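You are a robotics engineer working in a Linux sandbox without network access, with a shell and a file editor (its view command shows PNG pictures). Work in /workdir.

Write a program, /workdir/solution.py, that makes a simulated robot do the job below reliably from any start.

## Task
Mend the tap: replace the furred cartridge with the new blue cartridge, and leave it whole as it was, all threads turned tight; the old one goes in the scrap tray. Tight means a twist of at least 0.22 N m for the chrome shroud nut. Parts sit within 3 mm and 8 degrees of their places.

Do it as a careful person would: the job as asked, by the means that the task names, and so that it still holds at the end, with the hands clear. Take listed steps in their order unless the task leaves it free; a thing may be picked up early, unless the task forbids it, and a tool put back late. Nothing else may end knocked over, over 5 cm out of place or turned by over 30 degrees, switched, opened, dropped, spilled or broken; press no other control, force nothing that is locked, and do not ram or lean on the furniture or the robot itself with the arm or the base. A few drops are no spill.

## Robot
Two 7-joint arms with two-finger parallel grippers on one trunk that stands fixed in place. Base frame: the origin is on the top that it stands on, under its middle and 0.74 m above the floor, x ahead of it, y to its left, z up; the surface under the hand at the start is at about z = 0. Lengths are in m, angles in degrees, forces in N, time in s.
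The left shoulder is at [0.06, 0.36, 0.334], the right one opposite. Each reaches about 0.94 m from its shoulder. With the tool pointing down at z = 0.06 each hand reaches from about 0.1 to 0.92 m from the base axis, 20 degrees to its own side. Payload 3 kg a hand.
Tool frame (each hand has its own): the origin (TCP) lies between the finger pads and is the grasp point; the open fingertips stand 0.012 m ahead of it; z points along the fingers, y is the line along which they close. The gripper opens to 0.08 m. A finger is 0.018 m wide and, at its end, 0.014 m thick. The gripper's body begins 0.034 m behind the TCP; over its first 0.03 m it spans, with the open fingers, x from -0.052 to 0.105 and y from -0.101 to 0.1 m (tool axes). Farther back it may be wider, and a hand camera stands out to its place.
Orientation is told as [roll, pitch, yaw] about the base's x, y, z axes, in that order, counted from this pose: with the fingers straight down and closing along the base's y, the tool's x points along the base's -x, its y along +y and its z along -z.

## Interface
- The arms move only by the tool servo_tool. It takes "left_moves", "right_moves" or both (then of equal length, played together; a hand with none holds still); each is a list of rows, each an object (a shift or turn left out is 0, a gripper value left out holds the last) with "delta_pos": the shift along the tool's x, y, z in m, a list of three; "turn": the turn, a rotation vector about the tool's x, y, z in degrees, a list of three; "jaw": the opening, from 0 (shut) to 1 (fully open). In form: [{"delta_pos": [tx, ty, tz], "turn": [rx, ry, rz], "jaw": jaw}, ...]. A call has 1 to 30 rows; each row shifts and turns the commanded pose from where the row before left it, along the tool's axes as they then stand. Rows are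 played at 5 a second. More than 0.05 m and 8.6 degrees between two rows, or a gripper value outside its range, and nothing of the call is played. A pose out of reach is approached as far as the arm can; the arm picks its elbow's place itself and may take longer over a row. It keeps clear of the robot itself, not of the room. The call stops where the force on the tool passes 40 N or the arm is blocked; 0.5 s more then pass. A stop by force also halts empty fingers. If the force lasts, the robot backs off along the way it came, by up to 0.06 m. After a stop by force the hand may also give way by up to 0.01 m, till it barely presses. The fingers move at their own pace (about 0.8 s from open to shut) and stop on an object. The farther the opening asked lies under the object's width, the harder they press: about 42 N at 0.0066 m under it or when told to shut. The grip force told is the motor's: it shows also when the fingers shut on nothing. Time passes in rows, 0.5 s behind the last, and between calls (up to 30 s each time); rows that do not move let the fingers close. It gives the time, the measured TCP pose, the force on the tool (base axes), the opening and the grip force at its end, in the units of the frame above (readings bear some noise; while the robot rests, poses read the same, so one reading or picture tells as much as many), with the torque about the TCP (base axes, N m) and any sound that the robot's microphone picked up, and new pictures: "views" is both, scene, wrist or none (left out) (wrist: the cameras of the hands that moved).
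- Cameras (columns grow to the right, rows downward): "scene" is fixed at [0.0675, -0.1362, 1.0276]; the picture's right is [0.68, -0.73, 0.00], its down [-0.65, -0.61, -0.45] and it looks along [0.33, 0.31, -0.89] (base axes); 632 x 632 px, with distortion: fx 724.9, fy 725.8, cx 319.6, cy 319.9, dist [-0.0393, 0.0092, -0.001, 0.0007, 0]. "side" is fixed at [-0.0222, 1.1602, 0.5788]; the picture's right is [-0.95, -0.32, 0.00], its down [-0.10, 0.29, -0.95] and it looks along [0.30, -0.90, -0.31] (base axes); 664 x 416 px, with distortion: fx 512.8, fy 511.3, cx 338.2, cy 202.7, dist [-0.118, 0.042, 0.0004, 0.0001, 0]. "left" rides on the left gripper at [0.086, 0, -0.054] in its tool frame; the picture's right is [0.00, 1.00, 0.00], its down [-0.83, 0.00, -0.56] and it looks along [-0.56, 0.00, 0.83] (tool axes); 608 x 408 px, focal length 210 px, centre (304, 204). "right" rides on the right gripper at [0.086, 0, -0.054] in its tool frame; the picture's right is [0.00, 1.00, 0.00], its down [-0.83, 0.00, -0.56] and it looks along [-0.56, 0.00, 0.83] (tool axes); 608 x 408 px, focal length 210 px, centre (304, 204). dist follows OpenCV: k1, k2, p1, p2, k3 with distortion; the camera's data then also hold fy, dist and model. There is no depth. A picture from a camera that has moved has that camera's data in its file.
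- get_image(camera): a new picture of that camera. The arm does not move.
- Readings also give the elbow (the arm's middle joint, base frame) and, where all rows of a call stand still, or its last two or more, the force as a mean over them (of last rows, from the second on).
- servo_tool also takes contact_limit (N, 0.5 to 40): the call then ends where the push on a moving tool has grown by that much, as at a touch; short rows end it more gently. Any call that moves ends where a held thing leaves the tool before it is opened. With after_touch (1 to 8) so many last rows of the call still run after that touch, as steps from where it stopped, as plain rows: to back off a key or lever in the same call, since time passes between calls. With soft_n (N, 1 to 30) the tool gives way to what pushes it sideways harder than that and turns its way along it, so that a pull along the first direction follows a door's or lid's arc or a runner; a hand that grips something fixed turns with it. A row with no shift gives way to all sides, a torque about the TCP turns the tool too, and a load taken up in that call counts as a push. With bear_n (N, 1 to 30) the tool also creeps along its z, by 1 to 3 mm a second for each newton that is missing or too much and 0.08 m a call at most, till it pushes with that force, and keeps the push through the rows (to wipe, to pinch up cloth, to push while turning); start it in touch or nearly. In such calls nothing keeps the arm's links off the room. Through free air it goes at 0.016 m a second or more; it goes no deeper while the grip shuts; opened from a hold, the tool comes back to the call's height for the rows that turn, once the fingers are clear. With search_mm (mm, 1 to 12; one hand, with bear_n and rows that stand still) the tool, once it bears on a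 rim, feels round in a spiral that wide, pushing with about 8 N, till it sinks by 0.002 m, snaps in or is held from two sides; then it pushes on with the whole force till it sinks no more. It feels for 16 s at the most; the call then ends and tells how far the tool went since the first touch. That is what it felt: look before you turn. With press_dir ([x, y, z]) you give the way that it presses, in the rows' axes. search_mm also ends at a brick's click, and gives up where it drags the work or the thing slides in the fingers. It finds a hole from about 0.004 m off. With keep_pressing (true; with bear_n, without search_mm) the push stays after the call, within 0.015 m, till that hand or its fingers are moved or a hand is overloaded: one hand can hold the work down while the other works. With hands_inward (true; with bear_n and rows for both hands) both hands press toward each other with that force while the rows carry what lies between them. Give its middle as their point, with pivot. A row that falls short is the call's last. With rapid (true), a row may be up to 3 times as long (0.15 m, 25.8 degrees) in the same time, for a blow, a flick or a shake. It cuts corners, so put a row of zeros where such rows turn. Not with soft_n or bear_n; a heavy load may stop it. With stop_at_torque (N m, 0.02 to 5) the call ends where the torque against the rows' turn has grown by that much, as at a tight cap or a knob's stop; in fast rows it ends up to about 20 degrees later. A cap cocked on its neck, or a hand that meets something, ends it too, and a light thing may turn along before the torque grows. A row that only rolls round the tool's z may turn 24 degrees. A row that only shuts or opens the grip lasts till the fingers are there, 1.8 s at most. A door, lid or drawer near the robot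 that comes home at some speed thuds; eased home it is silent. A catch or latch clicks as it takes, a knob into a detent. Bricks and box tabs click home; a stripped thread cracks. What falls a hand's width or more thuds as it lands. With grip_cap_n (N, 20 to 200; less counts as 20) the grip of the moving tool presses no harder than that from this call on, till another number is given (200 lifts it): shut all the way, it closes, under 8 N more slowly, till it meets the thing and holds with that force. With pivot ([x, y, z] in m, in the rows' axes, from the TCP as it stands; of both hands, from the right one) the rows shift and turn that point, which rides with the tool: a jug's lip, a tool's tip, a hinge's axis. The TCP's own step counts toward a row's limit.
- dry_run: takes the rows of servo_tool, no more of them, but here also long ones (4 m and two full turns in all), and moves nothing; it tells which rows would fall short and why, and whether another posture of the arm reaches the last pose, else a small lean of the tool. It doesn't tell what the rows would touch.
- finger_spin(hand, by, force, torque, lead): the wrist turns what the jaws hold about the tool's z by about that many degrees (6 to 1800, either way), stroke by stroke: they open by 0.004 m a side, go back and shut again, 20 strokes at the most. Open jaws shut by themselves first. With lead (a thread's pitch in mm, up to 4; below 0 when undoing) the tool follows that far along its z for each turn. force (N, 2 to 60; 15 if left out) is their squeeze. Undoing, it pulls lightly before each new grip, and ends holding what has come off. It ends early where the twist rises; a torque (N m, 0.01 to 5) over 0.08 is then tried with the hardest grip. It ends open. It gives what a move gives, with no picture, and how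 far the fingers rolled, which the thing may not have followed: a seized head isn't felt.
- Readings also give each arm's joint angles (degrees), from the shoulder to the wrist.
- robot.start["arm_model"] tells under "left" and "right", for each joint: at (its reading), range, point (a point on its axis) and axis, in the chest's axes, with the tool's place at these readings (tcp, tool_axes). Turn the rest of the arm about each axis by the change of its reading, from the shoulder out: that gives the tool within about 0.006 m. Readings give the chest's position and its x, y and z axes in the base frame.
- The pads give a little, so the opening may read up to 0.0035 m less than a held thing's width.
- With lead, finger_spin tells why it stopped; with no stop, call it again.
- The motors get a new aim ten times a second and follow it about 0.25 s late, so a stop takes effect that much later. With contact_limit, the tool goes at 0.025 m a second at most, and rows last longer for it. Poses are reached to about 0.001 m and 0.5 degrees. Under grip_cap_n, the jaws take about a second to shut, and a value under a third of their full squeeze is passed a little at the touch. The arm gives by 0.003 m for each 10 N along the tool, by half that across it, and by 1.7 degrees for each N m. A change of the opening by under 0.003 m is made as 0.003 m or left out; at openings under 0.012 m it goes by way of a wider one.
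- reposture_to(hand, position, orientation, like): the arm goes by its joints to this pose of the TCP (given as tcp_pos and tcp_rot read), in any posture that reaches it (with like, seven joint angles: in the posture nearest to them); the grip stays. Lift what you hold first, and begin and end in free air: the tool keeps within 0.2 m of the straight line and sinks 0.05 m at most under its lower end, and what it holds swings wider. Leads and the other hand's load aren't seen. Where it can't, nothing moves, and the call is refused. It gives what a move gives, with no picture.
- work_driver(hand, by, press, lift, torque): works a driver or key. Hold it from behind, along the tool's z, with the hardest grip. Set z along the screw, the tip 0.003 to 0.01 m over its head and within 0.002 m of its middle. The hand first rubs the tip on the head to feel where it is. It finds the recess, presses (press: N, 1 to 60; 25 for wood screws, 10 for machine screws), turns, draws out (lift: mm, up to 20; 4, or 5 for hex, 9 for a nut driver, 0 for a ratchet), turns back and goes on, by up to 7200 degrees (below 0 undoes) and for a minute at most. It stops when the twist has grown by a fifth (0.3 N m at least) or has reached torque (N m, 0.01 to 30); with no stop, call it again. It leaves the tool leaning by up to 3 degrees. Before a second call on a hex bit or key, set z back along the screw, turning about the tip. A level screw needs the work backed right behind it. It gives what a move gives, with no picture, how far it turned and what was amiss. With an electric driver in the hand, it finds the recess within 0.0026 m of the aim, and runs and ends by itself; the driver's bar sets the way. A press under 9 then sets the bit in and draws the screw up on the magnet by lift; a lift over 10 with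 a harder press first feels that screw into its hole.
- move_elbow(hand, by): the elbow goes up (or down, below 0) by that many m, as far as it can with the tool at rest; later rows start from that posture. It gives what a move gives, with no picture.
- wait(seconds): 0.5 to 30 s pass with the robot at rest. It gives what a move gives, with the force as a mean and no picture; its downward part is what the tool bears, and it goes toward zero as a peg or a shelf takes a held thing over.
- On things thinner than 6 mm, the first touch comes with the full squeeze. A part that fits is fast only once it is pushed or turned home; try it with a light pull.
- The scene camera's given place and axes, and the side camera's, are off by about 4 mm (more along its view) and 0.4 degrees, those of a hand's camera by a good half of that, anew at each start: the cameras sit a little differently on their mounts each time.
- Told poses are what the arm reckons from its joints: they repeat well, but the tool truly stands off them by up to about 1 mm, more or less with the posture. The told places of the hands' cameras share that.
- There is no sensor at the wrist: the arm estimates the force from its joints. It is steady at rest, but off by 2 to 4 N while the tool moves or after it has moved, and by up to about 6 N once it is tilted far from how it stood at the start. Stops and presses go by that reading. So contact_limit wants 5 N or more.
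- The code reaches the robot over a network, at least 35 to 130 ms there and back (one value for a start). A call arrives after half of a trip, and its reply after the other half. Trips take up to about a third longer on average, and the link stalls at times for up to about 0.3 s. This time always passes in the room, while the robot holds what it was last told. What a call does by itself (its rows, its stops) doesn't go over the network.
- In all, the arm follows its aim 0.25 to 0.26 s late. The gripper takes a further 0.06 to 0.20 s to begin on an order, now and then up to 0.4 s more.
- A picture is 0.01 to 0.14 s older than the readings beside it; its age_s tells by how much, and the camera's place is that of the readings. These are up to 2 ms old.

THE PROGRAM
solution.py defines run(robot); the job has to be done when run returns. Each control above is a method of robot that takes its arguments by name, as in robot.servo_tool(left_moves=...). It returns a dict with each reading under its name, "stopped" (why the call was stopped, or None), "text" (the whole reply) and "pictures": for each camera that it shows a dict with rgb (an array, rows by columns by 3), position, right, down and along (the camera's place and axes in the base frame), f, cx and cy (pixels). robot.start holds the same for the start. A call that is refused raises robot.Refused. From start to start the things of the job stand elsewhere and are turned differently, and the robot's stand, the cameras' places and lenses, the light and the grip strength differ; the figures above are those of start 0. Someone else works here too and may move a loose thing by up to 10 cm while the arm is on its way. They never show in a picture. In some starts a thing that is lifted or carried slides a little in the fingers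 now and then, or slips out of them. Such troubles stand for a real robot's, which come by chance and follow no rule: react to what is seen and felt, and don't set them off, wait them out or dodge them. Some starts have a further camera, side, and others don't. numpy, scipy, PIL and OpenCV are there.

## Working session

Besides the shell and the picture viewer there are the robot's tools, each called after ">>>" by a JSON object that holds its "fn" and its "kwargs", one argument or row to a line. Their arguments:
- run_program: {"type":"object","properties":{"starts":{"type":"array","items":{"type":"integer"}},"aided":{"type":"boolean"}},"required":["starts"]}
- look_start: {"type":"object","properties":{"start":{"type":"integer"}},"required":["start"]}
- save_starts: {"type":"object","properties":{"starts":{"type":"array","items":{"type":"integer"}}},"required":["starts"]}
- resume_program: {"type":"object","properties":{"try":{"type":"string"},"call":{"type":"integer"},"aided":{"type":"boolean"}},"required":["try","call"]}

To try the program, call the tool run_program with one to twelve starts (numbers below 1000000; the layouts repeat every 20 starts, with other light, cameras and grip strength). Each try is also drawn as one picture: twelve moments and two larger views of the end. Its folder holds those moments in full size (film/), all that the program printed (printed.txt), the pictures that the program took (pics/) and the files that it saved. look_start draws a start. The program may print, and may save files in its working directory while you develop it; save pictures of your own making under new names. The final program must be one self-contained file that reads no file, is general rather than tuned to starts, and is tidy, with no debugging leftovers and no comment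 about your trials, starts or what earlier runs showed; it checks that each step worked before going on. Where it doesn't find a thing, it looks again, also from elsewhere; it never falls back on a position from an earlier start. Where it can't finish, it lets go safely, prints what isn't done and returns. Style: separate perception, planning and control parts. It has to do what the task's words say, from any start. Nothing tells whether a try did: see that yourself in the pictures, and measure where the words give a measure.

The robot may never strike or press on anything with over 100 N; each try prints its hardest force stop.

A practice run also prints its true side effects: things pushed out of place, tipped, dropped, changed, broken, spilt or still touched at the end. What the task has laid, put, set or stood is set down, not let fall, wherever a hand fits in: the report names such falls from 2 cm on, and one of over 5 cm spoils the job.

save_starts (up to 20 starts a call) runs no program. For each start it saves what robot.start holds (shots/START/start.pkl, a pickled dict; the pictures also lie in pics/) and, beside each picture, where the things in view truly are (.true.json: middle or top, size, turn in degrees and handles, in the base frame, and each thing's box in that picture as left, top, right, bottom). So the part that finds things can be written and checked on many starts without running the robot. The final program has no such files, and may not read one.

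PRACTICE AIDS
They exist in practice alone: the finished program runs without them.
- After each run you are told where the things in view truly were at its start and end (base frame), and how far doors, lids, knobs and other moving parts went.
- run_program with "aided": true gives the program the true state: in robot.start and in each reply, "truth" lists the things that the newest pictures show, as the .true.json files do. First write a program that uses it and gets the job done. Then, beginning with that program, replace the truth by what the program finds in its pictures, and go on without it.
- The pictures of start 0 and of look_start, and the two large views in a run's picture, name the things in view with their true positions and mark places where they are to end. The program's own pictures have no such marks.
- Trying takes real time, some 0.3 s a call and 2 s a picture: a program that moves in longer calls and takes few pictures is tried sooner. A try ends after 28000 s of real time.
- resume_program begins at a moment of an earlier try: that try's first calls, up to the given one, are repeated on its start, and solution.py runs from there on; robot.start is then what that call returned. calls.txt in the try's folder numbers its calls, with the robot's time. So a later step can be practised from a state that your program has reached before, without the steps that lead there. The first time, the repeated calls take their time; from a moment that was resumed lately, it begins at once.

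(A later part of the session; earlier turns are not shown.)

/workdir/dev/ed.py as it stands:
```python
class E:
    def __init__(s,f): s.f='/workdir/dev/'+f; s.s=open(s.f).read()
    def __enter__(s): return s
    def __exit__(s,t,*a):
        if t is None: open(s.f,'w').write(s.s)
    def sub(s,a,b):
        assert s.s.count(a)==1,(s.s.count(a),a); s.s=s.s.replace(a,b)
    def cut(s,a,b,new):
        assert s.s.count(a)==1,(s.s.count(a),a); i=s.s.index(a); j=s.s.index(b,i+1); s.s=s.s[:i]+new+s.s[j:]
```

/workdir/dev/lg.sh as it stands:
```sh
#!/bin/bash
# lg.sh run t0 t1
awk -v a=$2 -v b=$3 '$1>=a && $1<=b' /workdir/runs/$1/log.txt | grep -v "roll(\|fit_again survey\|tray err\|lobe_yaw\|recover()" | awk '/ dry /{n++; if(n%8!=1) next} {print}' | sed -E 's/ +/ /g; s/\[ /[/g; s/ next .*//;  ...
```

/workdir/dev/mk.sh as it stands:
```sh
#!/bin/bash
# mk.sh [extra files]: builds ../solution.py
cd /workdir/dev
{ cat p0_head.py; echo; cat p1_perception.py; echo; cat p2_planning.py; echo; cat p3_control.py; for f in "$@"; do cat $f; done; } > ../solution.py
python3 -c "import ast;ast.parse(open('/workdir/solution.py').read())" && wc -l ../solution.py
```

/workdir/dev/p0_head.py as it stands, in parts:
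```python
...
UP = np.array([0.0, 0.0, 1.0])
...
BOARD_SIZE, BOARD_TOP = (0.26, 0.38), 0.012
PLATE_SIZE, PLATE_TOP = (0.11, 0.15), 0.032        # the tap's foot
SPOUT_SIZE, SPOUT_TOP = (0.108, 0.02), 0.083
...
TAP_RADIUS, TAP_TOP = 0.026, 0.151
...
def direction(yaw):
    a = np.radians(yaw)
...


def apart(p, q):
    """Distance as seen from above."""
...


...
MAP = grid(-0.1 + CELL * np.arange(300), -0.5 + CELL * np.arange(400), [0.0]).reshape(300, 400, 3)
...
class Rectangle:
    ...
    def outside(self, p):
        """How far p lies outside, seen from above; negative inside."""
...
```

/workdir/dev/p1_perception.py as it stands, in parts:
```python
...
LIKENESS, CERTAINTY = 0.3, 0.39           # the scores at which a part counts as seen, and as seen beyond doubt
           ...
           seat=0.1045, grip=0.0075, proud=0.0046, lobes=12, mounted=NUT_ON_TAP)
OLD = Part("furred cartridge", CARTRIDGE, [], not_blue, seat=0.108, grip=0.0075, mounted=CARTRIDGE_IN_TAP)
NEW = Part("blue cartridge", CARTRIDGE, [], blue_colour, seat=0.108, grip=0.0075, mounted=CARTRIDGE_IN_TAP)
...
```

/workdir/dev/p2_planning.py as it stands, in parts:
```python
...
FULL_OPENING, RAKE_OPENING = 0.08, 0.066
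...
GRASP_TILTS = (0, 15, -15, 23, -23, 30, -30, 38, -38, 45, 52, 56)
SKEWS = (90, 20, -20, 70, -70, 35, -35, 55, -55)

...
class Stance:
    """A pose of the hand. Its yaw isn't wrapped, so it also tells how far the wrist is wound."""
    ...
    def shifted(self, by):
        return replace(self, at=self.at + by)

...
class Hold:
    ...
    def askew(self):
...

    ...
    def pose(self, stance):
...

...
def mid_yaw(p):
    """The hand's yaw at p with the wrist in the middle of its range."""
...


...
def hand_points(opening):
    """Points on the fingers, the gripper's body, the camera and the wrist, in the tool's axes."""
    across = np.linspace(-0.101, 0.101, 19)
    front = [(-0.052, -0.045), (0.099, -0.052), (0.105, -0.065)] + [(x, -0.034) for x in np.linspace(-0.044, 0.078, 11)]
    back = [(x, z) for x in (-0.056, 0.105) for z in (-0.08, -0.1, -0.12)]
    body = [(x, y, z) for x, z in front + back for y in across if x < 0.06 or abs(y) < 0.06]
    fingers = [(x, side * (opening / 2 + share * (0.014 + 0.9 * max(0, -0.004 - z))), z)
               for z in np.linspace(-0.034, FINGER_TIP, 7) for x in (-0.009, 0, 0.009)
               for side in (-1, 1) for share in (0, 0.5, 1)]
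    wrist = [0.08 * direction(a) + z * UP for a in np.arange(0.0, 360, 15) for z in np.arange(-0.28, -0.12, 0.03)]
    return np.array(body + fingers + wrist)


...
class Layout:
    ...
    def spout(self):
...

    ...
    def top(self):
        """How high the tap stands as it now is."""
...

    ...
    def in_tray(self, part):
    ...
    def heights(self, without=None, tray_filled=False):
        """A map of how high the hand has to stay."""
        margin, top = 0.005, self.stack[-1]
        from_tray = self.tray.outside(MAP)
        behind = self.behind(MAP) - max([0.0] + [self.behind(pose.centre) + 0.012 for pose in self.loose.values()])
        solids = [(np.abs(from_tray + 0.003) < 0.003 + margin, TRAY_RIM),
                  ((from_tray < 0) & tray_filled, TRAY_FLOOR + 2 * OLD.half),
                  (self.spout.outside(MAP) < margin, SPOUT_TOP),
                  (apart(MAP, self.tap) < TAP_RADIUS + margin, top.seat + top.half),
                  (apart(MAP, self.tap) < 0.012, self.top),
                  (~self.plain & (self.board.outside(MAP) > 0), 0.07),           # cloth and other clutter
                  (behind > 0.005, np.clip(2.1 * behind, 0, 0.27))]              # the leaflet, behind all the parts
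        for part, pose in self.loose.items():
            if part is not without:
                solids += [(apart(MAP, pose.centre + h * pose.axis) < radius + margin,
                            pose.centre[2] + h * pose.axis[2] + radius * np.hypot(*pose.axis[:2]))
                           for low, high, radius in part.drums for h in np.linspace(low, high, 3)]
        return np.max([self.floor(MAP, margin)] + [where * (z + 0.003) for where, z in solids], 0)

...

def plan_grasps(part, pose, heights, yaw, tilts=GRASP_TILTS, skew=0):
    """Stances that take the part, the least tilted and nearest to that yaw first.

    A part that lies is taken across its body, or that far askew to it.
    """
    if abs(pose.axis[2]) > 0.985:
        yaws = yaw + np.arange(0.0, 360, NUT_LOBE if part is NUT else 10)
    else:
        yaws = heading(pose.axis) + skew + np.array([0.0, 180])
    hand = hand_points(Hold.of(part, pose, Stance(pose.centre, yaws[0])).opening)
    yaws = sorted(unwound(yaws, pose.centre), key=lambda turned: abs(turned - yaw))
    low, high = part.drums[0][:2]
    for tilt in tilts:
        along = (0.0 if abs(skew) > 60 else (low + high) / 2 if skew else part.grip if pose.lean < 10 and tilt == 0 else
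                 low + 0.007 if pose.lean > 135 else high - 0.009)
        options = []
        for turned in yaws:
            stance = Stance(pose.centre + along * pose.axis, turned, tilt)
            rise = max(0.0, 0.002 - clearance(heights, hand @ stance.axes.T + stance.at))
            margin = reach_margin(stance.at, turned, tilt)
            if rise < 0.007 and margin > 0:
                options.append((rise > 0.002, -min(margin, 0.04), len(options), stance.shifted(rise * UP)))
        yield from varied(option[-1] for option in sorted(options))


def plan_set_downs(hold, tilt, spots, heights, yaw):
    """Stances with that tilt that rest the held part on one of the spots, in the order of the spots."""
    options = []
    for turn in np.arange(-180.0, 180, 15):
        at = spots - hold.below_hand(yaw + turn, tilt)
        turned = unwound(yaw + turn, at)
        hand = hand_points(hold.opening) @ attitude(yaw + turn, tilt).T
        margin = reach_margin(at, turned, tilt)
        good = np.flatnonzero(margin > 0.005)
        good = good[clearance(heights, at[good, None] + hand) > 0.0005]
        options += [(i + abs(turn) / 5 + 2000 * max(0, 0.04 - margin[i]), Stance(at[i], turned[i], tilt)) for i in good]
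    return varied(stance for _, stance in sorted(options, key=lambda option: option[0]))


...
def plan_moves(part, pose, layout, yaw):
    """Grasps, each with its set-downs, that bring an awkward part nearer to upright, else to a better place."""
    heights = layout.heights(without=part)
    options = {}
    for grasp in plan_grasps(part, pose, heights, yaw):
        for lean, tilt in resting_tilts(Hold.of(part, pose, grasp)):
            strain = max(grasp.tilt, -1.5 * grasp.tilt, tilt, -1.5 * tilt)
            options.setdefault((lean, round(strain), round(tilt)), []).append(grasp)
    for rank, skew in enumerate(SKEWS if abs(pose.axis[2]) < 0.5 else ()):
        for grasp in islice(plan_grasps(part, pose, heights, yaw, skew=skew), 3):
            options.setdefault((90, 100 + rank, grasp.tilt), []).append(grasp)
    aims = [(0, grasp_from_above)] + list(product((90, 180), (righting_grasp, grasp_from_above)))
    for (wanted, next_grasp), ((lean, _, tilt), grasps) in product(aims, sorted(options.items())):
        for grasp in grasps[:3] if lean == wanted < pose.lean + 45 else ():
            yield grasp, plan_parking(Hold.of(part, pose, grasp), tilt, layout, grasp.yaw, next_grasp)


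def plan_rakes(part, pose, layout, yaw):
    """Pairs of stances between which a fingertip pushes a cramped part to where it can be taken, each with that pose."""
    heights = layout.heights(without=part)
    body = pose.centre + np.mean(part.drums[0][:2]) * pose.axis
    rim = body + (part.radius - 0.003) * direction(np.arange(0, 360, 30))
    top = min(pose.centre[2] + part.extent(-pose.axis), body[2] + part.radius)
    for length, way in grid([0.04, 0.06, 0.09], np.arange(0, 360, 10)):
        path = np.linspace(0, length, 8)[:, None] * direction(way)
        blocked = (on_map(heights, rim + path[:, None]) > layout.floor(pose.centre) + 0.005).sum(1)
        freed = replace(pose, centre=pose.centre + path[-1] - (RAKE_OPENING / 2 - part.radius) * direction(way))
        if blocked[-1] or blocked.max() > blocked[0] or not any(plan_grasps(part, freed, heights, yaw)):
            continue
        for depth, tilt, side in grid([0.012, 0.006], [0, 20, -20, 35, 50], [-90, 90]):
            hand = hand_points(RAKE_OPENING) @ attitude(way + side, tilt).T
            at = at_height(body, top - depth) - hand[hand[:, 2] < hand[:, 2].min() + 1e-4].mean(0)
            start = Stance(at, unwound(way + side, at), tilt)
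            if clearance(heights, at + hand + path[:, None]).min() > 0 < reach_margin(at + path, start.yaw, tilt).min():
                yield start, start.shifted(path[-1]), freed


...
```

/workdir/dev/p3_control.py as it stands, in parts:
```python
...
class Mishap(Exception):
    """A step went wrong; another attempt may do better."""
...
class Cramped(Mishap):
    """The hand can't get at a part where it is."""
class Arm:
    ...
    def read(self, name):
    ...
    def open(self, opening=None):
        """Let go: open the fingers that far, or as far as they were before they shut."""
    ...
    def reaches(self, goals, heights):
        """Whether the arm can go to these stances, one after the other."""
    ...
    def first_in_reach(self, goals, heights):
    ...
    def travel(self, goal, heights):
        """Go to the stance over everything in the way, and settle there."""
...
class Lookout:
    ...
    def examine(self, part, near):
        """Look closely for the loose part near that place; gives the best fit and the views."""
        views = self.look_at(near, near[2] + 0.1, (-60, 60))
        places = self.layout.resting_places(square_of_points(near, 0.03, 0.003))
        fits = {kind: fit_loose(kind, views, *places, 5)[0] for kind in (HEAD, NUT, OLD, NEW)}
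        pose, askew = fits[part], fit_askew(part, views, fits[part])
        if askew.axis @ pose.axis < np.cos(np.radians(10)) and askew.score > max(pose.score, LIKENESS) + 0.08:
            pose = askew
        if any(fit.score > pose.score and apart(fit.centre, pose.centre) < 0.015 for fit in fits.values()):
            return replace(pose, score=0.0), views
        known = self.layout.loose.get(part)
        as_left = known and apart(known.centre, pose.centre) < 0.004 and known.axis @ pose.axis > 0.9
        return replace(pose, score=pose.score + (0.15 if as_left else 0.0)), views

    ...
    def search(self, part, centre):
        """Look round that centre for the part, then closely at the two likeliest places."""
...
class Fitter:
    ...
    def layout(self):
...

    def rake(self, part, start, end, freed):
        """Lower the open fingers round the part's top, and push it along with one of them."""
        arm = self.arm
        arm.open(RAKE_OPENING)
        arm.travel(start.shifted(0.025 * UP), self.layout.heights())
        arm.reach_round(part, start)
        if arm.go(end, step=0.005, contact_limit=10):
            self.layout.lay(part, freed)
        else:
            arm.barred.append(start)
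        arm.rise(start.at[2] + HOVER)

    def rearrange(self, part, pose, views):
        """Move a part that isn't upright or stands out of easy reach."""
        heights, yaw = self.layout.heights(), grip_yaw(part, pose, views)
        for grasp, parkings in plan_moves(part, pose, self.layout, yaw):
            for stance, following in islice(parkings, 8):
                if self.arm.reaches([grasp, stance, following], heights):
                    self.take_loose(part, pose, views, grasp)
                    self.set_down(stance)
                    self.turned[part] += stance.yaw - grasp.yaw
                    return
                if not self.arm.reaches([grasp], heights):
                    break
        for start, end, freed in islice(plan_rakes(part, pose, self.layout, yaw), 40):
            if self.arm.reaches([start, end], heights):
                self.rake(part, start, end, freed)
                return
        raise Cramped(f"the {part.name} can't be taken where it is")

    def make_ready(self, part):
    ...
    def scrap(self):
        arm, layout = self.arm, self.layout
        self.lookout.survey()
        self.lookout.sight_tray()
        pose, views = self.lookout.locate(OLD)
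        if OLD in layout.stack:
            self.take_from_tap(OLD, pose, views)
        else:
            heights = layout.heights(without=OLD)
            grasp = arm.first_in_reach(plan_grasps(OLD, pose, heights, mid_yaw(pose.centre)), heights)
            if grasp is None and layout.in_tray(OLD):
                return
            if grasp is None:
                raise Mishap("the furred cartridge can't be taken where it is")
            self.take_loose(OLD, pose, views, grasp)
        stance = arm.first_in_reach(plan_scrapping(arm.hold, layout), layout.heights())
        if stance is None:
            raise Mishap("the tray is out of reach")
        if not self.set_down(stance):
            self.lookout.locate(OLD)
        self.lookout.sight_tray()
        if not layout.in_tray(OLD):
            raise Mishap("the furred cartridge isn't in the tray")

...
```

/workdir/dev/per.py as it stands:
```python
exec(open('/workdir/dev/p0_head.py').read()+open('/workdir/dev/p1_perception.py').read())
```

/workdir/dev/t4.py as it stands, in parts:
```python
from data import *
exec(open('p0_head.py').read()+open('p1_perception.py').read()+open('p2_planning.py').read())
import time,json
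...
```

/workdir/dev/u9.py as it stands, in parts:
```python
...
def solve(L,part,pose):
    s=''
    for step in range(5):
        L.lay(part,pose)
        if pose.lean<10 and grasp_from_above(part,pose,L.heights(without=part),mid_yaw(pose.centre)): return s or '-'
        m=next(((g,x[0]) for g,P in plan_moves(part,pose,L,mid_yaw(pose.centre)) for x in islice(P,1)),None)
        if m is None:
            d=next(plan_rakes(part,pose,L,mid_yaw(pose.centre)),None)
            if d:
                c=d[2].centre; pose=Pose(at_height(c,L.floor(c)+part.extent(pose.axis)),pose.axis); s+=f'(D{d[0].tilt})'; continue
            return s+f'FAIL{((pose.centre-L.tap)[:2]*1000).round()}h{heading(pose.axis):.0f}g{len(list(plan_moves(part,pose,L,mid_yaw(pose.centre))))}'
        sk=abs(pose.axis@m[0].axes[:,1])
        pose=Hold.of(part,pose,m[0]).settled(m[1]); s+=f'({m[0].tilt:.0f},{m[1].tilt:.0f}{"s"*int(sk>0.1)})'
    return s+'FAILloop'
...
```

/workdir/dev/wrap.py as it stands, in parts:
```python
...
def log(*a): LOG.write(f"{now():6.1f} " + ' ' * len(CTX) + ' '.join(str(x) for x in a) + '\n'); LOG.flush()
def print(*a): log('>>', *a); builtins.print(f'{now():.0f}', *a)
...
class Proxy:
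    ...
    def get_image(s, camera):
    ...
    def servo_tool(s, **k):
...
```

```bash
cd /workdir/dev; cp p2_planning.py /tmp/p2_before_slim.py; cat > /tmp/e.py <<'E'
from ed import *
with E('p2_planning.py') as e:
    e.cut('''    across = np.linspace(-0.101, 0.101, 19)''','''    fingers = [''','''    shell = [(0.007, -0.034), (0.02, -0.034), (0.022, -0.047), (0.023, -0.06), (0.027, -0.08), (0.031, -0.1), (0.031, -0.12)]
    body = [(side * x, y, z) for x, z in shell for side in (-1, 1) for y in np.linspace(-0.101, 0.101, 19)]
    fittings = [(-0.036, -0.045), (-0.052, -0.045), (-0.052, -0.068), (-0.052, -0.09), (0.045, -0.08), (0.06, -0.07),
                (0.075, -0.06), (0.086, -0.053), (0.097, -0.049), (0.107, -0.065), (0.1, -0.085)]
    body += [(x, y, z) for x, z in fittings for y in (-0.018, -0.006, 0.006, 0.018)]
''')
E
./py /tmp/e.py; sed -n '/^def hand_points/,/^def clearance/p' p2_planning.py; time ./py u23.py 3
```

```text
def hand_points(opening):
    """Points on the fingers, the gripper's body, the camera and the wrist, in the tool's axes."""
    shell = [(0.007, -0.034), (0.02, -0.034), (0.022, -0.047), (0.023, -0.06), (0.027, -0.08), (0.031, -0.1), (0.031, -0.12)]
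    body = [(side * x, y, z) for x, z in shell for side in (-1, 1) for y in np.linspace(-0.101, 0.101, 19)]
    fittings = [(-0.036, -0.045), (-0.052, -0.045), (-0.052, -0.068), (-0.052, -0.09), (0.045, -0.08), (0.06, -0.07),
                (0.075, -0.06), (0.086, -0.053), (0.097, -0.049), (0.107, -0.065), (0.1, -0.085)]
    body += [(x, y, z) for x, z in fittings for y in (-0.018, -0.006, 0.006, 0.018)]
    fingers = [(x, side * (opening / 2 + share * (0.014 + 0.9 * max(0, -0.004 - z))), z)
               for z in np.linspace(-0.034, FINGER_TIP, 7) for x in (-0.009, 0, 0.009)
               for side in (-1, 1) for share in (0, 0.5, 1)]
    wrist = [0.08 * direction(a) + z * UP for a in np.arange(0.0, 360, 15) for z in np.arange(-0.28, -0.12, 0.03)]
    return np.array(body + fingers + wrist)


def clearance(heights, points):
HEAD90 fail 20 of 60 moves [(1, 5), (2, 30), (3, 5)] skew 20 rakes 11 cpu max 1 0:[-82,13]h15g0 0:[-96,26]h-97g0 2:[-44,33]h-67g0 2:[-29,-40]h99g0 3:[-85,21]h1g0 4:[-94,-17]h-46g0 4:[-73,-21]h172g0 6:[-87,-31]h38g0 7:[-76,-29]h-81g0 8:[89,29]h141g0 9:[-95,-30]h10g0 10:[-64,85]h122g0 11:[-84,14]h50g0 13:[81,-58]h-68g0
HEAD0 fail 21 of 60 moves [(0, 1), (1, 35), (2, 3)] skew 0 rakes 9 cpu max 1 0:[-81,-9]h0g0 1:[-79,7]h0g0 1:[-100,2]h0g0 2:[-95,-25]h0g0 5:[-98,10]h0g0 5:[-88,-2]h0g0 6:[-46,-41]h0g0 7:[77,-64]h0g0 10:[-87,39]h0g0 11:[-79,10]h0g0 12:[-40,-37]h0g0 13:[-101,34]h0g0 13:[-102,-30]h0g0 14:[82,17]h0g0
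HEAD180 fail 20 of 60 moves [(2, 31), (3, 9)] skew 0 rakes 7 cpu max 1 0:[-84,22]h49g0 0:[-86,-23]h112g0 1:[-96,13]h-122g0 1:[-82,-35]h155g0 1:[-99,15]h-68g0 2:[-87,31]h71g0 4:[-77,-17]h-25g0 4:[-20,-47]h-83g0 5:[-83,2]h-73g0 6:[-31,-40]h-4g0 6:[-100,-25]h-168g0 7:[-84,10]h-56g0 9:[-77,-18]h116g0 12:[-87,-8]h166g0
NUT90 fail 22 of 60 moves [(1, 6), (2, 28), (3, 4)] skew 21 rakes 7 cpu max 1 1:[-87,-4]h135g0 1:[-87,-1]h28g0 2:[-81,-7]h-23g0 2:[-79,-36]h15g0 3:[-92,6]h37g0 3:[-96,-23]h173g0 6:[-38,-40]h75g0 9:[-85,28]h136g0 9:[-47,-39]h146g0 10:[-104,22]h134g0 11:[89,52]h31g0 11:[-85,12]h167g0 12:[-87,29]h21g0 12:[-81,36]h-115g0
NUT0 fail 20 of 60 moves [(0, 2), (1, 35), (2, 3)] skew 0 rakes 10 cpu max 1 2:[-94,-22]h0g0 3:[-97,26]h0g0 3:[-87,-37]h0g0 4:[-96,-11]h0g0 5:(D200)[26,76]h0g0 5:[-92,-31]h0g0 6:[-88,28]h0g0 9:[80,-41]h0g0 9:[-108,-0]h0g0 9:[-87,-31]h0g0 10:[-93,34]h0g0 11:[-95,11]h0g0 12:[-92,25]h0g0 13:[27,103]h0g0
NUT180 fail 23 of 60 moves [(2, 27), (3, 9), (4, 1)] skew 0 rakes 9 cpu max 2 0:[-89,-22]h-26g0 4:[-97,7]h-90g0 4:[-47,-43]h24g0 6:[-87,-24]h138g0 7:[-95,4]h-172g0 8:[-105,14]h-66g0 8:[-95,-17]h-20g0 8:[-96,-37]h-113g0 9:[-86,-9]h133g0 9:[-24,-51]h-128g0 10:[-85,-5]h-119g0 11:[-90,13]h55g0 12:[-83,3]h-115g0 13:[-90,12]h22g0
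NEW90 fail 26 of 60 moves [(1, 2), (2, 30), (3, 2)] skew 23 rakes 5 cpu max 1 0:[-77,-7]h87g0 1:[-82,34]h48g0 2:[32,91]h-12g0 2:[-82,-28]h87g0 4:[-96,-33]h115g0 4:[-93,55]h30g0 5:[-37,-35]h-41g0 6:[-71,73]h22g0 6:[-77,-38]h-50g0 7:[-95,-5]h-84g0 7:[-84,6]h-63g0 8:[-91,17]h70g0 8:[-74,3]h61g0 8:[-34,32]h21g0
real	2m37.006s
user	4m32.186s
sys	0m13.280s
```

```bash
cd /workdir/dev; cat > /tmp/e.py <<'E'
from ed import *
with E('p2_planning.py') as e:
    e.sub('''(self.spout.outside(MAP) < margin, SPOUT_TOP),
                  (apart(MAP, self.tap) < TAP_RADIUS + margin, top.seat + top.half),''','''(self.spout.outside(MAP) < 0.003, SPOUT_TOP),
                  (apart(MAP, self.tap) < TAP_RADIUS + 0.002, top.seat + top.half),''')
    e.sub("(self.board.outside(MAP) > 0), 0.07), ","(self.board.outside(MAP) > 0), 0.06), ")
    e.sub('''tilts=GRASP_TILTS, skew=0):''','''tilts=GRASP_TILTS, skew=0, short=0.0):''')
    e.sub('''    A part that lies is taken across its body, or that far askew to it.
''','''    A part that lies is taken across its body, or that far askew to it. The fingers may stop short of its middle.
''')
    e.sub('''            stance = Stance(pose.centre + along * pose.axis, turned, tilt)
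''','''            stance = Stance(pose.centre + along * pose.axis + short * np.sin(np.radians(tilt)) * direction(turned),
                            turned, tilt)
''')
    e.sub('''def plan_set_downs(''','''def plan_any_grasps(part, pose, heights, yaw):
    """Grasps that at least get the part away from where it is: a few of each kind, the surest kinds first."""
    skews = SKEWS if abs(pose.axis[2]) < 0.5 else (0,)
    for short, skew in product((0.0, 0.011), skews):
        yield from islice(plan_grasps(part, pose, heights, yaw, skew=skew, short=short), 3)


def plan_set_downs(''')
    e.sub("SKEWS = (90,","SKEWS = (0, 90,")
    e.sub('''    for rank, skew in enumerate(SKEWS if abs(pose.axis[2]) < 0.5 else ()):
        for grasp in islice(plan_grasps(part, pose, heights, yaw, skew=skew), 3):
            options.setdefault((90, 100 + rank, grasp.tilt), []).append(grasp)
''','''    for rank, grasp in enumerate(islice(plan_any_grasps(part, pose, heights, yaw), 15)):
        options[90 * round(pose.lean / 90), 100 + rank, grasp.tilt] = [grasp]
''')
    e.sub("not any(plan_grasps(part, freed, heights, yaw))","not any(plan_grasps(part, freed, heights, yaw))")
E
./py /tmp/e.py; time ./py u23.py 3
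```

```text
HEAD90 fail 12 of 60 moves [(1, 5), (2, 40), (3, 3)] skew 30 rakes 7 cpu max 1 0:[-82,13]h15g0 3:[-85,21]h1g0 4:[-73,-21]h172g0 6:[-87,-31]h38g0 7:[-76,-29]h-81g0 8:[89,29]h141g0 9:[-90,46]h-105g0 11:[-84,14]h50g0 13:[-81,-3]h-32g0 14:[78,8]h23g0 15:[-79,-8]h-118g0 19:[-77,-31]h17g0
HEAD0 fail 10 of 60 moves [(0, 8), (1, 38), (2, 4)] skew 0 rakes 6 cpu max 1 0:[-81,-9]h0g0 1:[-79,7]h0g0 2:[-95,-25]h0g0 9:[-77,-18]h0g0 11:[-79,10]h0g0 14:[82,17]h0g0 14:[-98,29]h0g0 16:[-87,-11]h0g0 19:[-91,20]h0g0 19:[-94,19]h0g0
HEAD180 fail 10 of 60 moves [(2, 36), (3, 14)] skew 0 rakes 5 cpu max 2 0:[-84,22]h49g0 0:[-86,-23]h112g0 2:[-87,31]h71g0 4:[-77,-17]h-25g0 5:[-83,2]h-73g0 9:[-85,28]h136g0 14:[-84,-16]h55g0 16:[-82,22]h72g0 17:[-76,8]h8g0 18:[-85,-33]h135g0
NUT90 fail 11 of 60 moves [(1, 9), (2, 37), (3, 3)] skew 27 rakes 6 cpu max 1 2:[-81,-7]h-23g0 3:[-96,-23]h173g0 9:[80,-41]h112g0 10:[-104,22]h134g0 12:[-87,29]h21g0 12:[-81,36]h-115g0 14:[-84,32]h66g0 15:[-87,-23]h59g0 15:[-88,-21]h76g0 16:[-87,2]h-5g0 19:[-95,11]h-68g0
NUT0 fail 9 of 60 moves [(0, 3), (1, 47), (2, 1)] skew 0 rakes 6 cpu max 1 2:[-94,-22]h0g0 6:[-88,28]h0g0 9:[-86,-9]h0g0 10:[-93,34]h0g0 12:[-92,25]h0g0 14:[-82,2]h0g0 16:[-83,-23]h0g0 17:[-87,31]h0g0 19:[-85,11]h0g0
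NUT180 fail 8 of 60 moves [(2, 34), (3, 18)] skew 0 rakes 12 cpu max 5 0:[-89,-22]h-26g0 6:[-87,-24]h138g0 8:[-96,-37]h-113g0 9:[-95,-5]h42g0 12:[-83,3]h-115g0 13:[-90,12]h22g0 16:[-87,22]h162g0 16:[-96,-3]h103g0
NEW90 fail 16 of 60 moves [(1, 3), (2, 39), (3, 2)] skew 28 rakes 5 cpu max 1 0:[-77,-7]h87g0 1:[-82,34]h48g0 4:[-96,-33]h115g0 5:[-37,-35]h-41g0 6:[-71,73]h22g0 6:[-77,-38]h-50g0 7:[-84,6]h-63g0 8:[-74,3]h61g0 8:[-34,32]h21g0 10:[-99,34]h-92g0 11:[-92,-35]h-138g0 13:[75,34]h114g0 15:[-83,-44]h-44g0 16:[-72,5]h87g0
real	2m56.880s
user	5m5.740s
sys	0m13.414s
```

```bash
cd /workdir/runs; for p in head "shroud nut" "blue cartridge" "furred cartridge"; do echo "$p:" $(grep -h "shut_on($p)" 03[5-9]*/log.txt 04*/log.txt | sed -E 's/.* w ([0-9.]+) F.*/\1/' | awk '{printf "%.0f\n",$1}' | sort -n | uniq -c | awk '{printf "%s×%s ",$2,$1}'); done; cd ../dev; ./lg.sh 042_start48 55 110 200 | head -30
```

```text
head: 41×9 42×38
shroud nut: 48×367 49×3 50×2
blue cartridge: 26×52 27×9 28×4 40×2 43×1 60×2
furred cartridge: 26×19 27×7
 59.4 dry <[287.4 342.8 142.2] y179 t-0><[267.5 403. 142. ] y59 t0> row 2, 3, 4, 5 (row 2: the arm would meet the other arm; short by 0.019 m and 36.0 degrees; no clear 
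 64.9 fit_loose examine NUT at [264.6 384.6 36.5] lean 90 score 0.25 err [-120.4 214.6 -67.5] tilt 0
 64.9 fit_loose examine NEW at [267.1 383.1 42. ] lean 0 score 0.54 err [0.1 0.1 -0. ] tilt 0
 64.9 dry <[307.3 382.9 142.1] y59 t-0><[267.1 383.1 49.5] y179 t0> row 2, 3, 4 (row 2: the arm would meet the other arm; short by 0.025 m and 60.0 degrees; another post
 64.9 rearrange(NEW,.,.)
 64.9 dry <[307.3 382.9 142.1] y59 t-0><[267.1 383.1 49.5] y119 t0><[242. 31. 37.5] y119 t0><[242. 31. 37.5] y119 t0> row 2, 3, 4, 5 (row 2: the arm would meet the other arm; short by 0.05 m and 60.0 
 64.9 dry <[307.3 382.9 142.1] y59 t-0><[267.1 383.1 39. ] y-31 t15><[260. 4. 27.] y-31 t15><[260. 4. 37.5] y-31 t0> row 2 (row 2: the arm would meet the other arm; short by 0.019 m and 35.0 degrees; 
 64.9 take_loose(NEW,.,.,<[267.1 383.1 39. ] y159 t-15>)
 73.2 note [306.9 382.9 142.1] ['right hand out of reach, approached as far as the arm can: row 3 (row 3: the arm would meet the other arm; short by 0.003 m and 7.']
 74.4 >> Trying again: the hand was stopped on its way.
 77.4 note [306.1 381.6 311.4] ['right hand out of reach, approached as far as the arm can: row 4 (row 4: the arm is stretched; short by 0.034 m and 0.0 degrees)']
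 79.2 reposture [55.9 72.5 81.5 25.8 -74.8 102.1 22.5] -> [72.3 56.9 -1.8 33.2 1.4 90.2 11.8] None
 82.2 dry <[305.8 381.4 311.7] y60 t0><[267.1 403.1 142. ] y84 t0> row 2, 3 (row 2: the arm would meet the other arm; short by 0.088 m and 12.0 degrees; no clear postur
 92.9 fit_loose examine OLD at [267.5 383.1 42. ] lean 0 score 0.30
 92.9 fit_loose examine NEW at [267.4 383. 42. ] lean 0 score 0.56 err [0.4 -0. -0. ] tilt 0
 92.9 dry <[287.3 343. 141.9] y204 t0><[267.4 383. 49.5] y129 t0> row 2, 3, 4 (row 2: the arm would meet the other arm; short by 0.021 m and 30.0 degrees; another post
 92.9 dry <[287.3 343. 141.9] y204 t0><[267.4 383. 49.5] y229 t0> row 2, 3 (row 2: the arm would meet the other arm; short by 0.048 m and 23.0 degrees; another posture
 92.9 rearrange(NEW,.,.)
 92.9 dry <[287.3 343. 141.9] y204 t0><[267.4 383. 49.5] y99 t0><[242. 31. 37.5] y99 t0><[242. 31. 37.5] y99 t0> row 2, 3, 4, 5, 6 (row 2: the arm would meet the other arm; short by 0.021 m and 40.0 d
 92.9 take_loose(NEW,.,.,<[267.4 383. 39. ] y129 t-15>)
 102.9 fit_again take_loose NEW at [267.9 382.2 42. ] lean 0 score 0.52 err [0.9 -0.8 -0. ] tilt 0 
 102.9 fit_again take_loose NEW at [267.5 382.8 42. ] lean 0 score 0.53 err [0.5 -0.2 -0. ] tilt 0 
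 107.7 shut_on(NEW) -> . <[267. 383.7 38.5] y130 t-15> w 27.7 F [1.4 1.9 -0.4]
 109.3 set_down(<[233. 31. 27.] y129 t-15>)
```

```bash
cd /workdir/dev; ./lg.sh 042_start50 255 420 190 | grep -v "dry\|sight_tap"| head -60
```

```text
 255.2 shut_on(NUT) -> . <[334.6 170.4 116.1] y18 t-0> w 48.2 F [-2.2 0. 1.2]
 265.4 shut_on(NUT) -> . <[335.2 170.5 116.7] y18 t-0> w 48.2 F [0.6 -1.4 1. ]
 273.8 set_down(<[188. -50. 22.] y138 t0>)
 281.7 feel_down(0.0220,0.0140) -> True <[187.7 -49.3 22.2] y138 t0> w 48.2 F [0.7 -0.1 2.9]
 284.3 fit_again set_down NUT at [188.6 -49.2 14.5] lean 0 score 0.46 err [1.6 0.8 -0.5] tilt 0 
 284.3 fit_again set_down NUT at [188.6 -49.2 14.5] lean 0 score 0.46 err [1.6 0.8 -0.5] tilt 0 
 284.3 scrap()
 287.4 reposture [31.9 -47.1 29. 147.7 21.4 76.4 -91. ] -> [66.7 -40.9 0.9 148.9 0.6 71.7 -70.9] None
 318.9 take_from_tap(OLD,.,.)
 329.6 >> Trying again: the fingers didn't get the OLD.
 334.8 scrap()
 363.9 take_from_tap(OLD,.,.)
 374.0 >> Trying again: the fingers didn't get the OLD.
 379.2 scrap()
 405.9 take_from_tap(OLD,.,.)
 414.1 shut_on(OLD) -> . <[335.7 171.2 115.2] y108 t0> w 26.3 F [-2. -1.4 0.8]
 418.0 set_down(<[346.5 346. 53.5] y112 t0>)
```

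```bash
cd /workdir/runs/042_start50; awk '$1>=315 && $1<=335' log.txt | cut -c1-220; awk '$1>=360 && $1<=376' log.txt | cut -c1-220;  awk '$1>=400 && $1<=420' log.txt | cut -c1-220; head -3 calls.txt; grep -n " 32[5-9]\.\| 33[01]\." calls.txt | cut -c1-250
```

```text
 318.9    fit_on_tap sight_tap furred cartridge at [335.7 171.2 108. ] lean 0 score 0.49 err [0.7 1.2 0. ] tilt 0 
 318.9  take_from_tap(furred cartridge,.,.)
 329.6 >> Trying again: the fingers didn't get the furred cartridge.
 329.6 recover()
 334.8 scrap()
 363.9    fit_on_tap sight_tap furred cartridge at [335.4 171.3 108. ] lean 0 score 0.57 err [0.4 1.3 0. ] tilt 0 
 363.9  take_from_tap(furred cartridge,.,.)
 374.0 >> Trying again: the fingers didn't get the furred cartridge.
 374.0 recover()
 405.9    fit_on_tap sight_tap furred cartridge at [335.8 171.  108. ] lean 0 score 0.49 err [0.8 1.  0. ] tilt 0 
 405.9  take_from_tap(furred cartridge,.,.)
 414.1   shut_on(furred cartridge) -> . <[335.7 171.2 115.2] y108 t0> w 26.3 F [-2.  -1.4  0.8] Tz 0.11
 418.0  set_down(<[346.5 346.   53.5] y112 t0>)
1 1.6 s servo_tool
2 4.2 s servo_tool
3 4.4 s dry_run
186:186 327.9 s servo_tool
187:187 329.6 s servo_tool
188:188 331.1 s servo_tool
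```

```bash
cd /workdir/dev; cat > x9.py <<'E'

def run(robot):
    print(robot.start['text'])
    r=robot.get_image(camera='right'); print([x for x in r['truth'] if 'furred' in x['name']])
    for i in range(2):
        r=robot.servo_tool(right_moves=[{'jaw':0.0}]); print(r['right_width'],r['right_gripper_force'],r['t'])
E
./mk.sh x9.py
```

```text
1580 ../solution.py
```

>>> {"fn": "resume_program", "kwargs": {
  "try": "042_start50",
  "call": 187,
  "aided": true
}}

```text
start 50: the program ran to its end; ended at 331 s after 3 calls; force stops 0; side effects: tp body is still touched; picture: runs/047_start50/film.png
truly, at the start (base frame, m): blue cartridge middle [0.222, 0.321, 0.042], turned -162.0 degrees; chrome shroud nut middle [0.335, 0.17, 0.104], turned -90.0 degrees; white tap head middle [0.335, 0.17, 0.137], turned -90.0 degrees; scrap top [0.365, 0.375, 0.016], turned -90.0 degrees; scrap tray middle [0.365, 0.375, 0.023], turned -90.0 degrees; pillar tap leaflet middle [0.554, 0.272, 0.133], turned -91.0 degrees; pillar tap body middle [0.307, 0.17, 0.057], turned -90.0 degrees; tap parts board middle [0.305, 0.265, 0.006], turned -90.0 degrees; yellow t-shirt middle [0.387, -0.095, 0.022], its own corners (two of the hem, then the upper outer ends) [[0.337, -0.118, 0.003], [0.391, -0.089, 0.002], [0.419, -0.157, 0.001], [0.343, 0.02, 0.002]], the middle of its top edge [0.432, -0.06, 0.002], 22% lying open
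truly, at the end (base frame, m): blue cartridge middle [0.186, 0.031, 0.03], turned -177.0 degrees; chrome shroud nut middle [0.187, -0.05, 0.015], turned 33.0 degrees; white tap head middle [0.125, 0.12, 0.015], turned -90.0 degrees; furred cartridge middle [0.335, 0.17, 0.108], turned -90.0 degrees; scrap top [0.365, 0.375, 0.016], turned -90.0 degrees; pillar tap body middle [0.307, 0.17, 0.057], turned -90.0 degrees; tap parts board middle [0.305, 0.265, 0.006], turned -90.0 degrees; scrap tray middle [0.365, 0.375, 0.023], turned -90.0 degrees; pillar tap leaflet middle [0.554, 0.272, 0.133], turned -91.0 degrees; yellow t-shirt middle [0.387, -0.095, 0.022], its own corners (two of the hem, then the upper outer ends) [[0.337, -0.118, 0.003], [0.391, -0.089, 0.002], [0.419, -0.157, 0.001], [0.343, 0.02, 0.002]], the middle of its top edge [0.432, -0.06, 0.002], 22% lying open
t: 329.6
left_tcp_pos: [0.2705, 0.7199, 0.4197]
left_tcp_rot: [-0.1, 0.2, 50.1]
left_contact_force: [2.0, 2.9, 0.6]
left_mean force: [1.98, 2.87, 0.51]
left_wrist_torque: [-0.31, 0.16, -0.04]
left_width: 0.0799
left_gripper_force: 0.1
left_joint angles: [-42.4, -26.5, -14.6, 131.7, -6.7, 74.4, -3.6]
left_elbow: [-0.0049, 0.3281, 0.6522]
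right_tcp_pos: [0.3348, 0.1714, 0.1142]
right_tcp_rot: [-0.1, -0.1, 106.4]
right_contact_force: [-2.5, -1.1, 1.3]
right_mean force: [-2.14, -1.08, 1.54]
right_wrist_torque: [0.06, 0.08, -0.48]
right_width: 0.0374
right_gripper_force: 53.5
right_joint angles: [66.6, 26.5, -3.9, 117.0, 2.9, 36.5, -45.7]
right_elbow: [0.1509, -0.165, 0.5799]
right joints allow a turn about the tool's z of: [190.0, -200.0]
chest position: [-0.0, -0.0001, 0.3339]
chest axes: [[1.0, 0.0, 0.0], [0.0, 1.0, 0.0], [0.0, 0.0, 1.0]]
[{'name': 'furred cartridge', 'centre': [0.335, 0.17, 0.108], 'size': [0.028, 0.028, 0.06], 'yaw': -90.0, 'tilt': 0, 'foot_top_z': [0.078, 0.138]}]
0.0374 53.8 330.6
0.0374 53.3 331.4
```

```bash
cd /workdir/dev; cat > /tmp/e.py <<'E'
from ed import *
with E('p1_perception.py') as e:
    e.sub('not_blue, seat=0.108, grip=0.0075','not_blue, seat=0.108, grip=0.0085')
with E('p3_control.py') as e:
    e.sub('''        if askew.axis @ pose.axis < np.cos(np.radians(10)) and askew.score > max(pose.score, LIKENESS) + 0.08:''',
          '''        if askew.score > max(pose.score, LIKENESS) + 0.08:''')
    e.sub('''    def rake(self, part, start, end, freed):
        """Lower the open fingers round the part's top, and push it along with one of them."""
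        arm = self.arm
        arm.open(RAKE_OPENING)
        arm.travel(start.shifted(0.025 * UP), self.layout.heights())
''','''    def rake(self, part, pose):
        """Lower the open fingers round a cramped part's top, and push it into the open with one of them."""
        arm, heights = self.arm, self.layout.heights()
        for start, end, freed in islice(plan_rakes(part, pose, self.layout), 40):
            if arm.reaches([start, end], heights):
                break
        else:
            raise Cramped(f"the {part.name} can't be taken where it is")
        arm.open(RAKE_OPENING)
        arm.travel(start.shifted(0.025 * UP), heights)
''')
    e.sub('''        for start, end, freed in islice(plan_rakes(part, pose, self.layout, yaw), 40):
            if self.arm.reaches([start, end], heights):
                self.rake(part, start, end, freed)
                return
        raise Cramped(f"the {part.name} can't be taken where it is")
''','''        self.rake(part, pose)
''')
    e.sub('''            grasp = arm.first_in_reach(plan_grasps(OLD, pose, heights, mid_yaw(pose.centre)), heights)
            if grasp is None and layout.in_tray(OLD):
                return
            if grasp is None:
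                raise Mishap("the furred cartridge can't be taken where it is")
''','''            grasp = arm.first_in_reach(plan_any_grasps(OLD, pose, heights, mid_yaw(pose.centre)), heights)
            if grasp is None and layout.in_tray(OLD):
                return
            if grasp is None:
                self.rake(OLD, pose)
                raise Mishap("the furred cartridge had to be pushed free first")
''')
with E('p2_planning.py') as e:
    e.sub('def plan_rakes(part, pose, layout, yaw):','def plan_rakes(part, pose, layout):')
    e.sub('not any(plan_grasps(part, freed, heights, yaw))','not any(plan_grasps(part, freed, heights, 0.0))')
    e.sub('''    for short, skew in product((0.0, 0.011), skews):
        yield from islice(plan_grasps(part, pose, heights, yaw, skew=skew, short=short), 3)''','''    for short, skew in product((0.0, 0.011), skews):
        yield from islice(plan_grasps(part, pose, heights, yaw, skew=skew, short=short), 3 if skew else 8)''')
    e.sub("islice(plan_any_grasps(part, pose, heights, yaw), 15)","islice(plan_any_grasps(part, pose, heights, yaw), 24)")
E
./py /tmp/e.py; sed -i 's/plan_rakes(part,pose,L,mid_yaw(pose.centre))/plan_rakes(part,pose,L)/' u9.py; grep -n "plan_rakes" *.py | head; grep -n " 10[0-9]\.\| 9[5-9]\." ../runs/042_start40/calls.txt
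```

```text
p2_planning.py:388:def plan_rakes(part, pose, layout):
p3_control.py:426:        for start, end, freed in islice(plan_rakes(part, pose, self.layout), 40):
u13.py:10:        q=Pose(at_height(p,L.floor(p)+part.half)); y=mid_yaw(p); x='-' if grasp_from_above(part,q,H,y) else 'm' if any(plan_grasps(part,q,H,y)) else 'D' if apart(p,L.tap)<0.17 and any(plan_rakes(part,q,L,y)) else 'FAIL'
u9.py:28:            d=next(plan_rakes(part,pose,L),None)
x6.py:7:        opts=[o for o in islice(plan_rakes(part,pose,L,mid_yaw(pose.centre)),400) if o[0].tilt==tilt and apart(o[0].at,o[1].at)<0.05]
60:60 96.3 s servo_tool
61:61 99.4 s servo_tool
62:62 99.8 s dry_run
63:63 101.5 s servo_tool
64:64 102.8 s servo_tool
65:65 104.0 s servo_tool
66:66 104.1 s dry_run
67:67 107.1 s servo_tool
68:68 107.1 s get_image
69:69 107.2 s dry_run
```

```bash
cd /workdir/dev; ./res.sh 042_start40 0.385 -0.03 "BORE, OLD, NUT" 2 "K.locate(NEW); K.mishap_at = np.array([0.295, -0.03, 0.18])"
```

```text
1679 ../solution.py
```

>>> {"fn": "resume_program", "kwargs": {
  "try": "042_start40",
  "call": 65,
  "aided": true
}}

```text
start 40: the program ran to its end; ended at 762 s after 364 calls; force stops 0; side effects: none; picture: runs/048_start40/film.png
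truly, at the start (base frame, m): blue cartridge middle [0.259, 0.135, 0.042], turned -175.0 degrees; chrome shroud nut middle [0.385, -0.03, 0.104], turned -90.0 degrees; white tap head middle [0.385, -0.03, 0.137], turned -90.0 degrees; scrap top [0.403, 0.132, 0.016], turned 150.0 degrees; pillar tap leaflet middle [0.613, 0.029, 0.133], turned -92.0 degrees; scrap tray middle [0.403, 0.132, 0.023], turned 150.0 degrees; tap parts board middle [0.355, 0.065, 0.006], turned -90.0 degrees; east sash window middle [1.015, -0.05, 0.552], slid to 0.0 (shut 0.0, open 0.45); pillar tap body middle [0.357, -0.03, 0.057], turned -90.0 degrees
truly, at the end (base frame, m): blue cartridge middle [0.386, -0.03, 0.108], turned 162.0 degrees; chrome shroud nut middle [0.386, -0.03, 0.104], turned -5.0 degrees; white tap head middle [0.386, -0.03, 0.137], turned 157.0 degrees; furred cartridge middle [0.404, 0.132, 0.046], turned -89.0 degrees; scrap top [0.403, 0.132, 0.016], turned 150.0 degrees; scrap tray middle [0.403, 0.132, 0.023], turned 150.0 degrees; tap parts board middle [0.355, 0.065, 0.006], turned -90.0 degrees; pillar tap body middle [0.358, -0.03, 0.057], turned -90.0 degrees; pillar tap leaflet middle [0.613, 0.029, 0.133], turned -92.0 degrees
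truly, parts that move: east sash window slides from 0 (shut) to 450 (open) mm: 0 at the start, 0 to 0 on the way, 0 at the end
762 The tap is mended.
```

```bash
cd /workdir/dev; ./lg.sh 048_start40 150 290 170 | grep -v dry | head -40; cat sumlog.py
```

```text
 159.0 reposture [20.2 -21. 40.6 128.2 14.5 68.5 58.3] -> [62.6 -15.5 2.5 128.5 0.7 66.9 69.6] None
 173.9 fit_loose locate head at [345.3 -64.4 52.5] lean 90 score 0.39 err [0.3 -0.4 -2.5] tilt 90
 185.6 fit_loose examine head at [344.6 -63.8 52.5] lean 90 score 0.49 err [-0.4 0.2 -2.5] tilt 90
 185.6 fit_loose examine NUT at [350.1 -67.3 56.5] lean 90 score 0.36 err [-34.9 -37.3 -47.5] tilt 0
 185.6 fit_askew examine head at [345.9 -64.7 55.3] lean 88 score 0.54 err [0.9 -0.7 0.3] tilt 90 
 194.6 fit_loose examine head at [345.8 -63.9 52.5] lean 90 score 0.49 err [0.8 0.1 -2.5] tilt 90
 194.6 fit_loose examine NUT at [350.2 -67.4 56.5] lean 90 score 0.37 err [-34.8 -37.4 -47.5] tilt 0
 194.6 fit_askew examine head at [345.8 -64.5 54.4] lean 88 score 0.54 err [0.8 -0.5 -0.6] tilt 90 
 194.6 rearrange(head,.,.)
 194.6 take_loose(head,.,.,<[345.9 -73.4 52.5] y91 t-30>)
 201.2 fit_again take_loose head at [345.3 -60.9 52.5] lean 90 score 0.61 err [0.3 3.1 -2.5] tilt 90 
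 201.2 fit_again take_loose head at [345.7 -63.8 52.5] lean 90 score 0.42 err [0.7 0.2 -2.5] tilt 90 
 206.2 shut_on(head) -> . <[346.4 -73.7 52.9] y91 t-30> w 41.3 F [-0.6 0.3 1.2]
 207.9 set_down(<[197.2 -43.4 20.5] y166 t-30>)
 216.6 feel_down(0.0205,0.0140) -> True <[197.4 -43.1 18.9] y165 t-30> w 41.3 F [-1.1 0.8 -0.2]
 219.5 fit_again set_down head at [187.5 -41.5 20.1] lean 90 score 0.61 err [-0.5 -0.5 -0.9] tilt 90 
 219.5 fit_again set_down head at [187.5 -41.5 20.1] lean 90 score 0.61 err [-0.5 -0.5 -0.9] tilt 90 
 222.0 reposture [92.4 -40.4 -34.3 145.2 8.3 75.3 -102.1] -> [49.5 -32.2 1.6 143.6 28.2 82.9 -121.8] None
 232.4 fit_loose examine head at [188.8 -41.1 20.5] lean 90 score 0.61 err [0.8 -0.1 -0.5] tilt 90
 232.4 fit_loose examine NUT at [188.9 -42. 24.5] lean 90 score 0.29 err [-196.1 -12. -79.5] tilt 0
 232.4 rearrange(head,.,.)
 232.4 take_loose(head,.,.,<[192.7 -42.1 20.5] y165 t-23>)
 239.7 fit_again take_loose head at [188.2 -41.5 20.5] lean 90 score 0.61 err [0.2 -0.5 -0.5] tilt 90 
 239.7 fit_again take_loose head at [188.6 -41.3 20.5] lean 90 score 0.60 err [0.6 -0.3 -0.5] tilt 90 
 244.8 shut_on(head) -> . <[192.2 -41.5 20.5] y165 t-23> w 41.3 F [-0.7 0.6 0.4]
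 246.5 set_down(<[179.9 2.4 25.8] y120 t40>)
 254.2 feel_down(0.0258,0.0140) -> True <[179.6 3.5 25.8] y120 t40> w 41.3 F [0.7 0.3 1. ]
 256.4 fit_again set_down head at [181.2 16.5 14.9] lean 0 score 0.66 err [1.2 -1.5 -0.1] tilt 0 
 256.4 fit_again clings head at [184.9 8. 82.8] lean 27 score 0.14 err [4.9 -10. 67.8] tilt 0 
 256.4 fit_again clings head at [171.5 1.4 82.8] lean 27 score -0.30 err [-8.5 -16.6 67.8] tilt 0 
 265.3 fit_loose examine head at [181.2 17.2 14.5] lean 0 score 0.66 err [1.2 -0.8 -0.5] tilt 0
 265.3 fit_loose examine NUT at [181.1 16.5 14.5] lean 180 score 0.38 err [-203.9 46.5 -89.5] tilt 0
 265.3 take_off(NUT)
 289.9 fit_on_tap sight_tap NUT at [386.1 -30.6 104.5] lean 0 score 0.43 err [1.1 -0.6 0.5] tilt 0 
 289.9 take_from_tap(NUT,.,.)
import sys,re,glob
for r in sys.argv[1:]:
  for f in sorted(glob.glob(f'/workdir/runs/{r}*/log.txt')):
    L=open(f).read().split('\n'); print('==',f.split('/')[-2],L[-2].strip())
    sc={}; E=[]
    for l in L:
        m=re.search(r'(fit_\w+) (\w*) +(head|shroud nut|furred cartridge|blue cartridge) at .* score (\S+) err \[(.*?)\]',l)
        if m:
            e=[float(x) for x in m[5].split()]
            if max(map(abs,e))<8 and not (m[2]=='examine' and False): sc.setdefault(m[2],[]).append(float(m[4])); E.append((max(abs(e[0]),abs(e[1])),m[2],m[3][:4],l.split()[0]))
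        if re.search(r'>>|fit_slide|fit_askew|None|Trace|wring|rearrange|calibrate',l) or ('note' in l and not re.search(r"\['heard: (pop|snap)'\]|torque grew",l)): print('  ',re.sub(' +',' ',l)[:170])
    print('   min scores',{k:min(v) for k,v in sc.items()},'worst',sorted([e for e in E if e[1]!='survey'])[-2:])
    print('   touch',re.findall(r'touch_top\(\) -> (\S+)',' '.join(L)),'dry',sum(' dry ' in l for l in L),'strokes',sum('roll(180,' in l for l in L),sum('roll(-180,' in l for l in L),'pop/snap',sum('pop' in l for l in L),sum('snap' in l for l in L))
```

```bash
cd /workdir/dev; sed -i 's/PLATE_SIZE, PLATE_TOP = (0.11, 0.15), 0.032 /PLATE_SIZE, PLATE_TOP = (0.11, 0.15), 0.034 /' p0_head.py; grep -n "PLATE_TOP =" p0_head.py; ./mk.sh wrap.py; cat > brief.py <<'E'
# brief.py run: what went wrong in each start, and the true end state
import sys,re,glob,pickle,numpy as np
for r in sys.argv[1:]:
  for f in sorted(glob.glob(f'/workdir/runs/{r}*/log.txt')):
    L=open(f).read().split('\n')
    print(f.split('/')[-2],L[-2].split()[0],'cpu',L[-2].split()[-1],'|',' | '.join(re.sub(r' +',' ',l).replace('>> Trying again: ','').replace('>> ','').strip()[:70] for l in L if re.search(r'>>|Trace|DROP|rake\(',l)), '| rearr',sum('rearrange(' in l for l in L))
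E
```

```text
26:PLATE_SIZE, PLATE_TOP = (0.11, 0.15), 0.034        # the tap's foot
1667 ../solution.py
```

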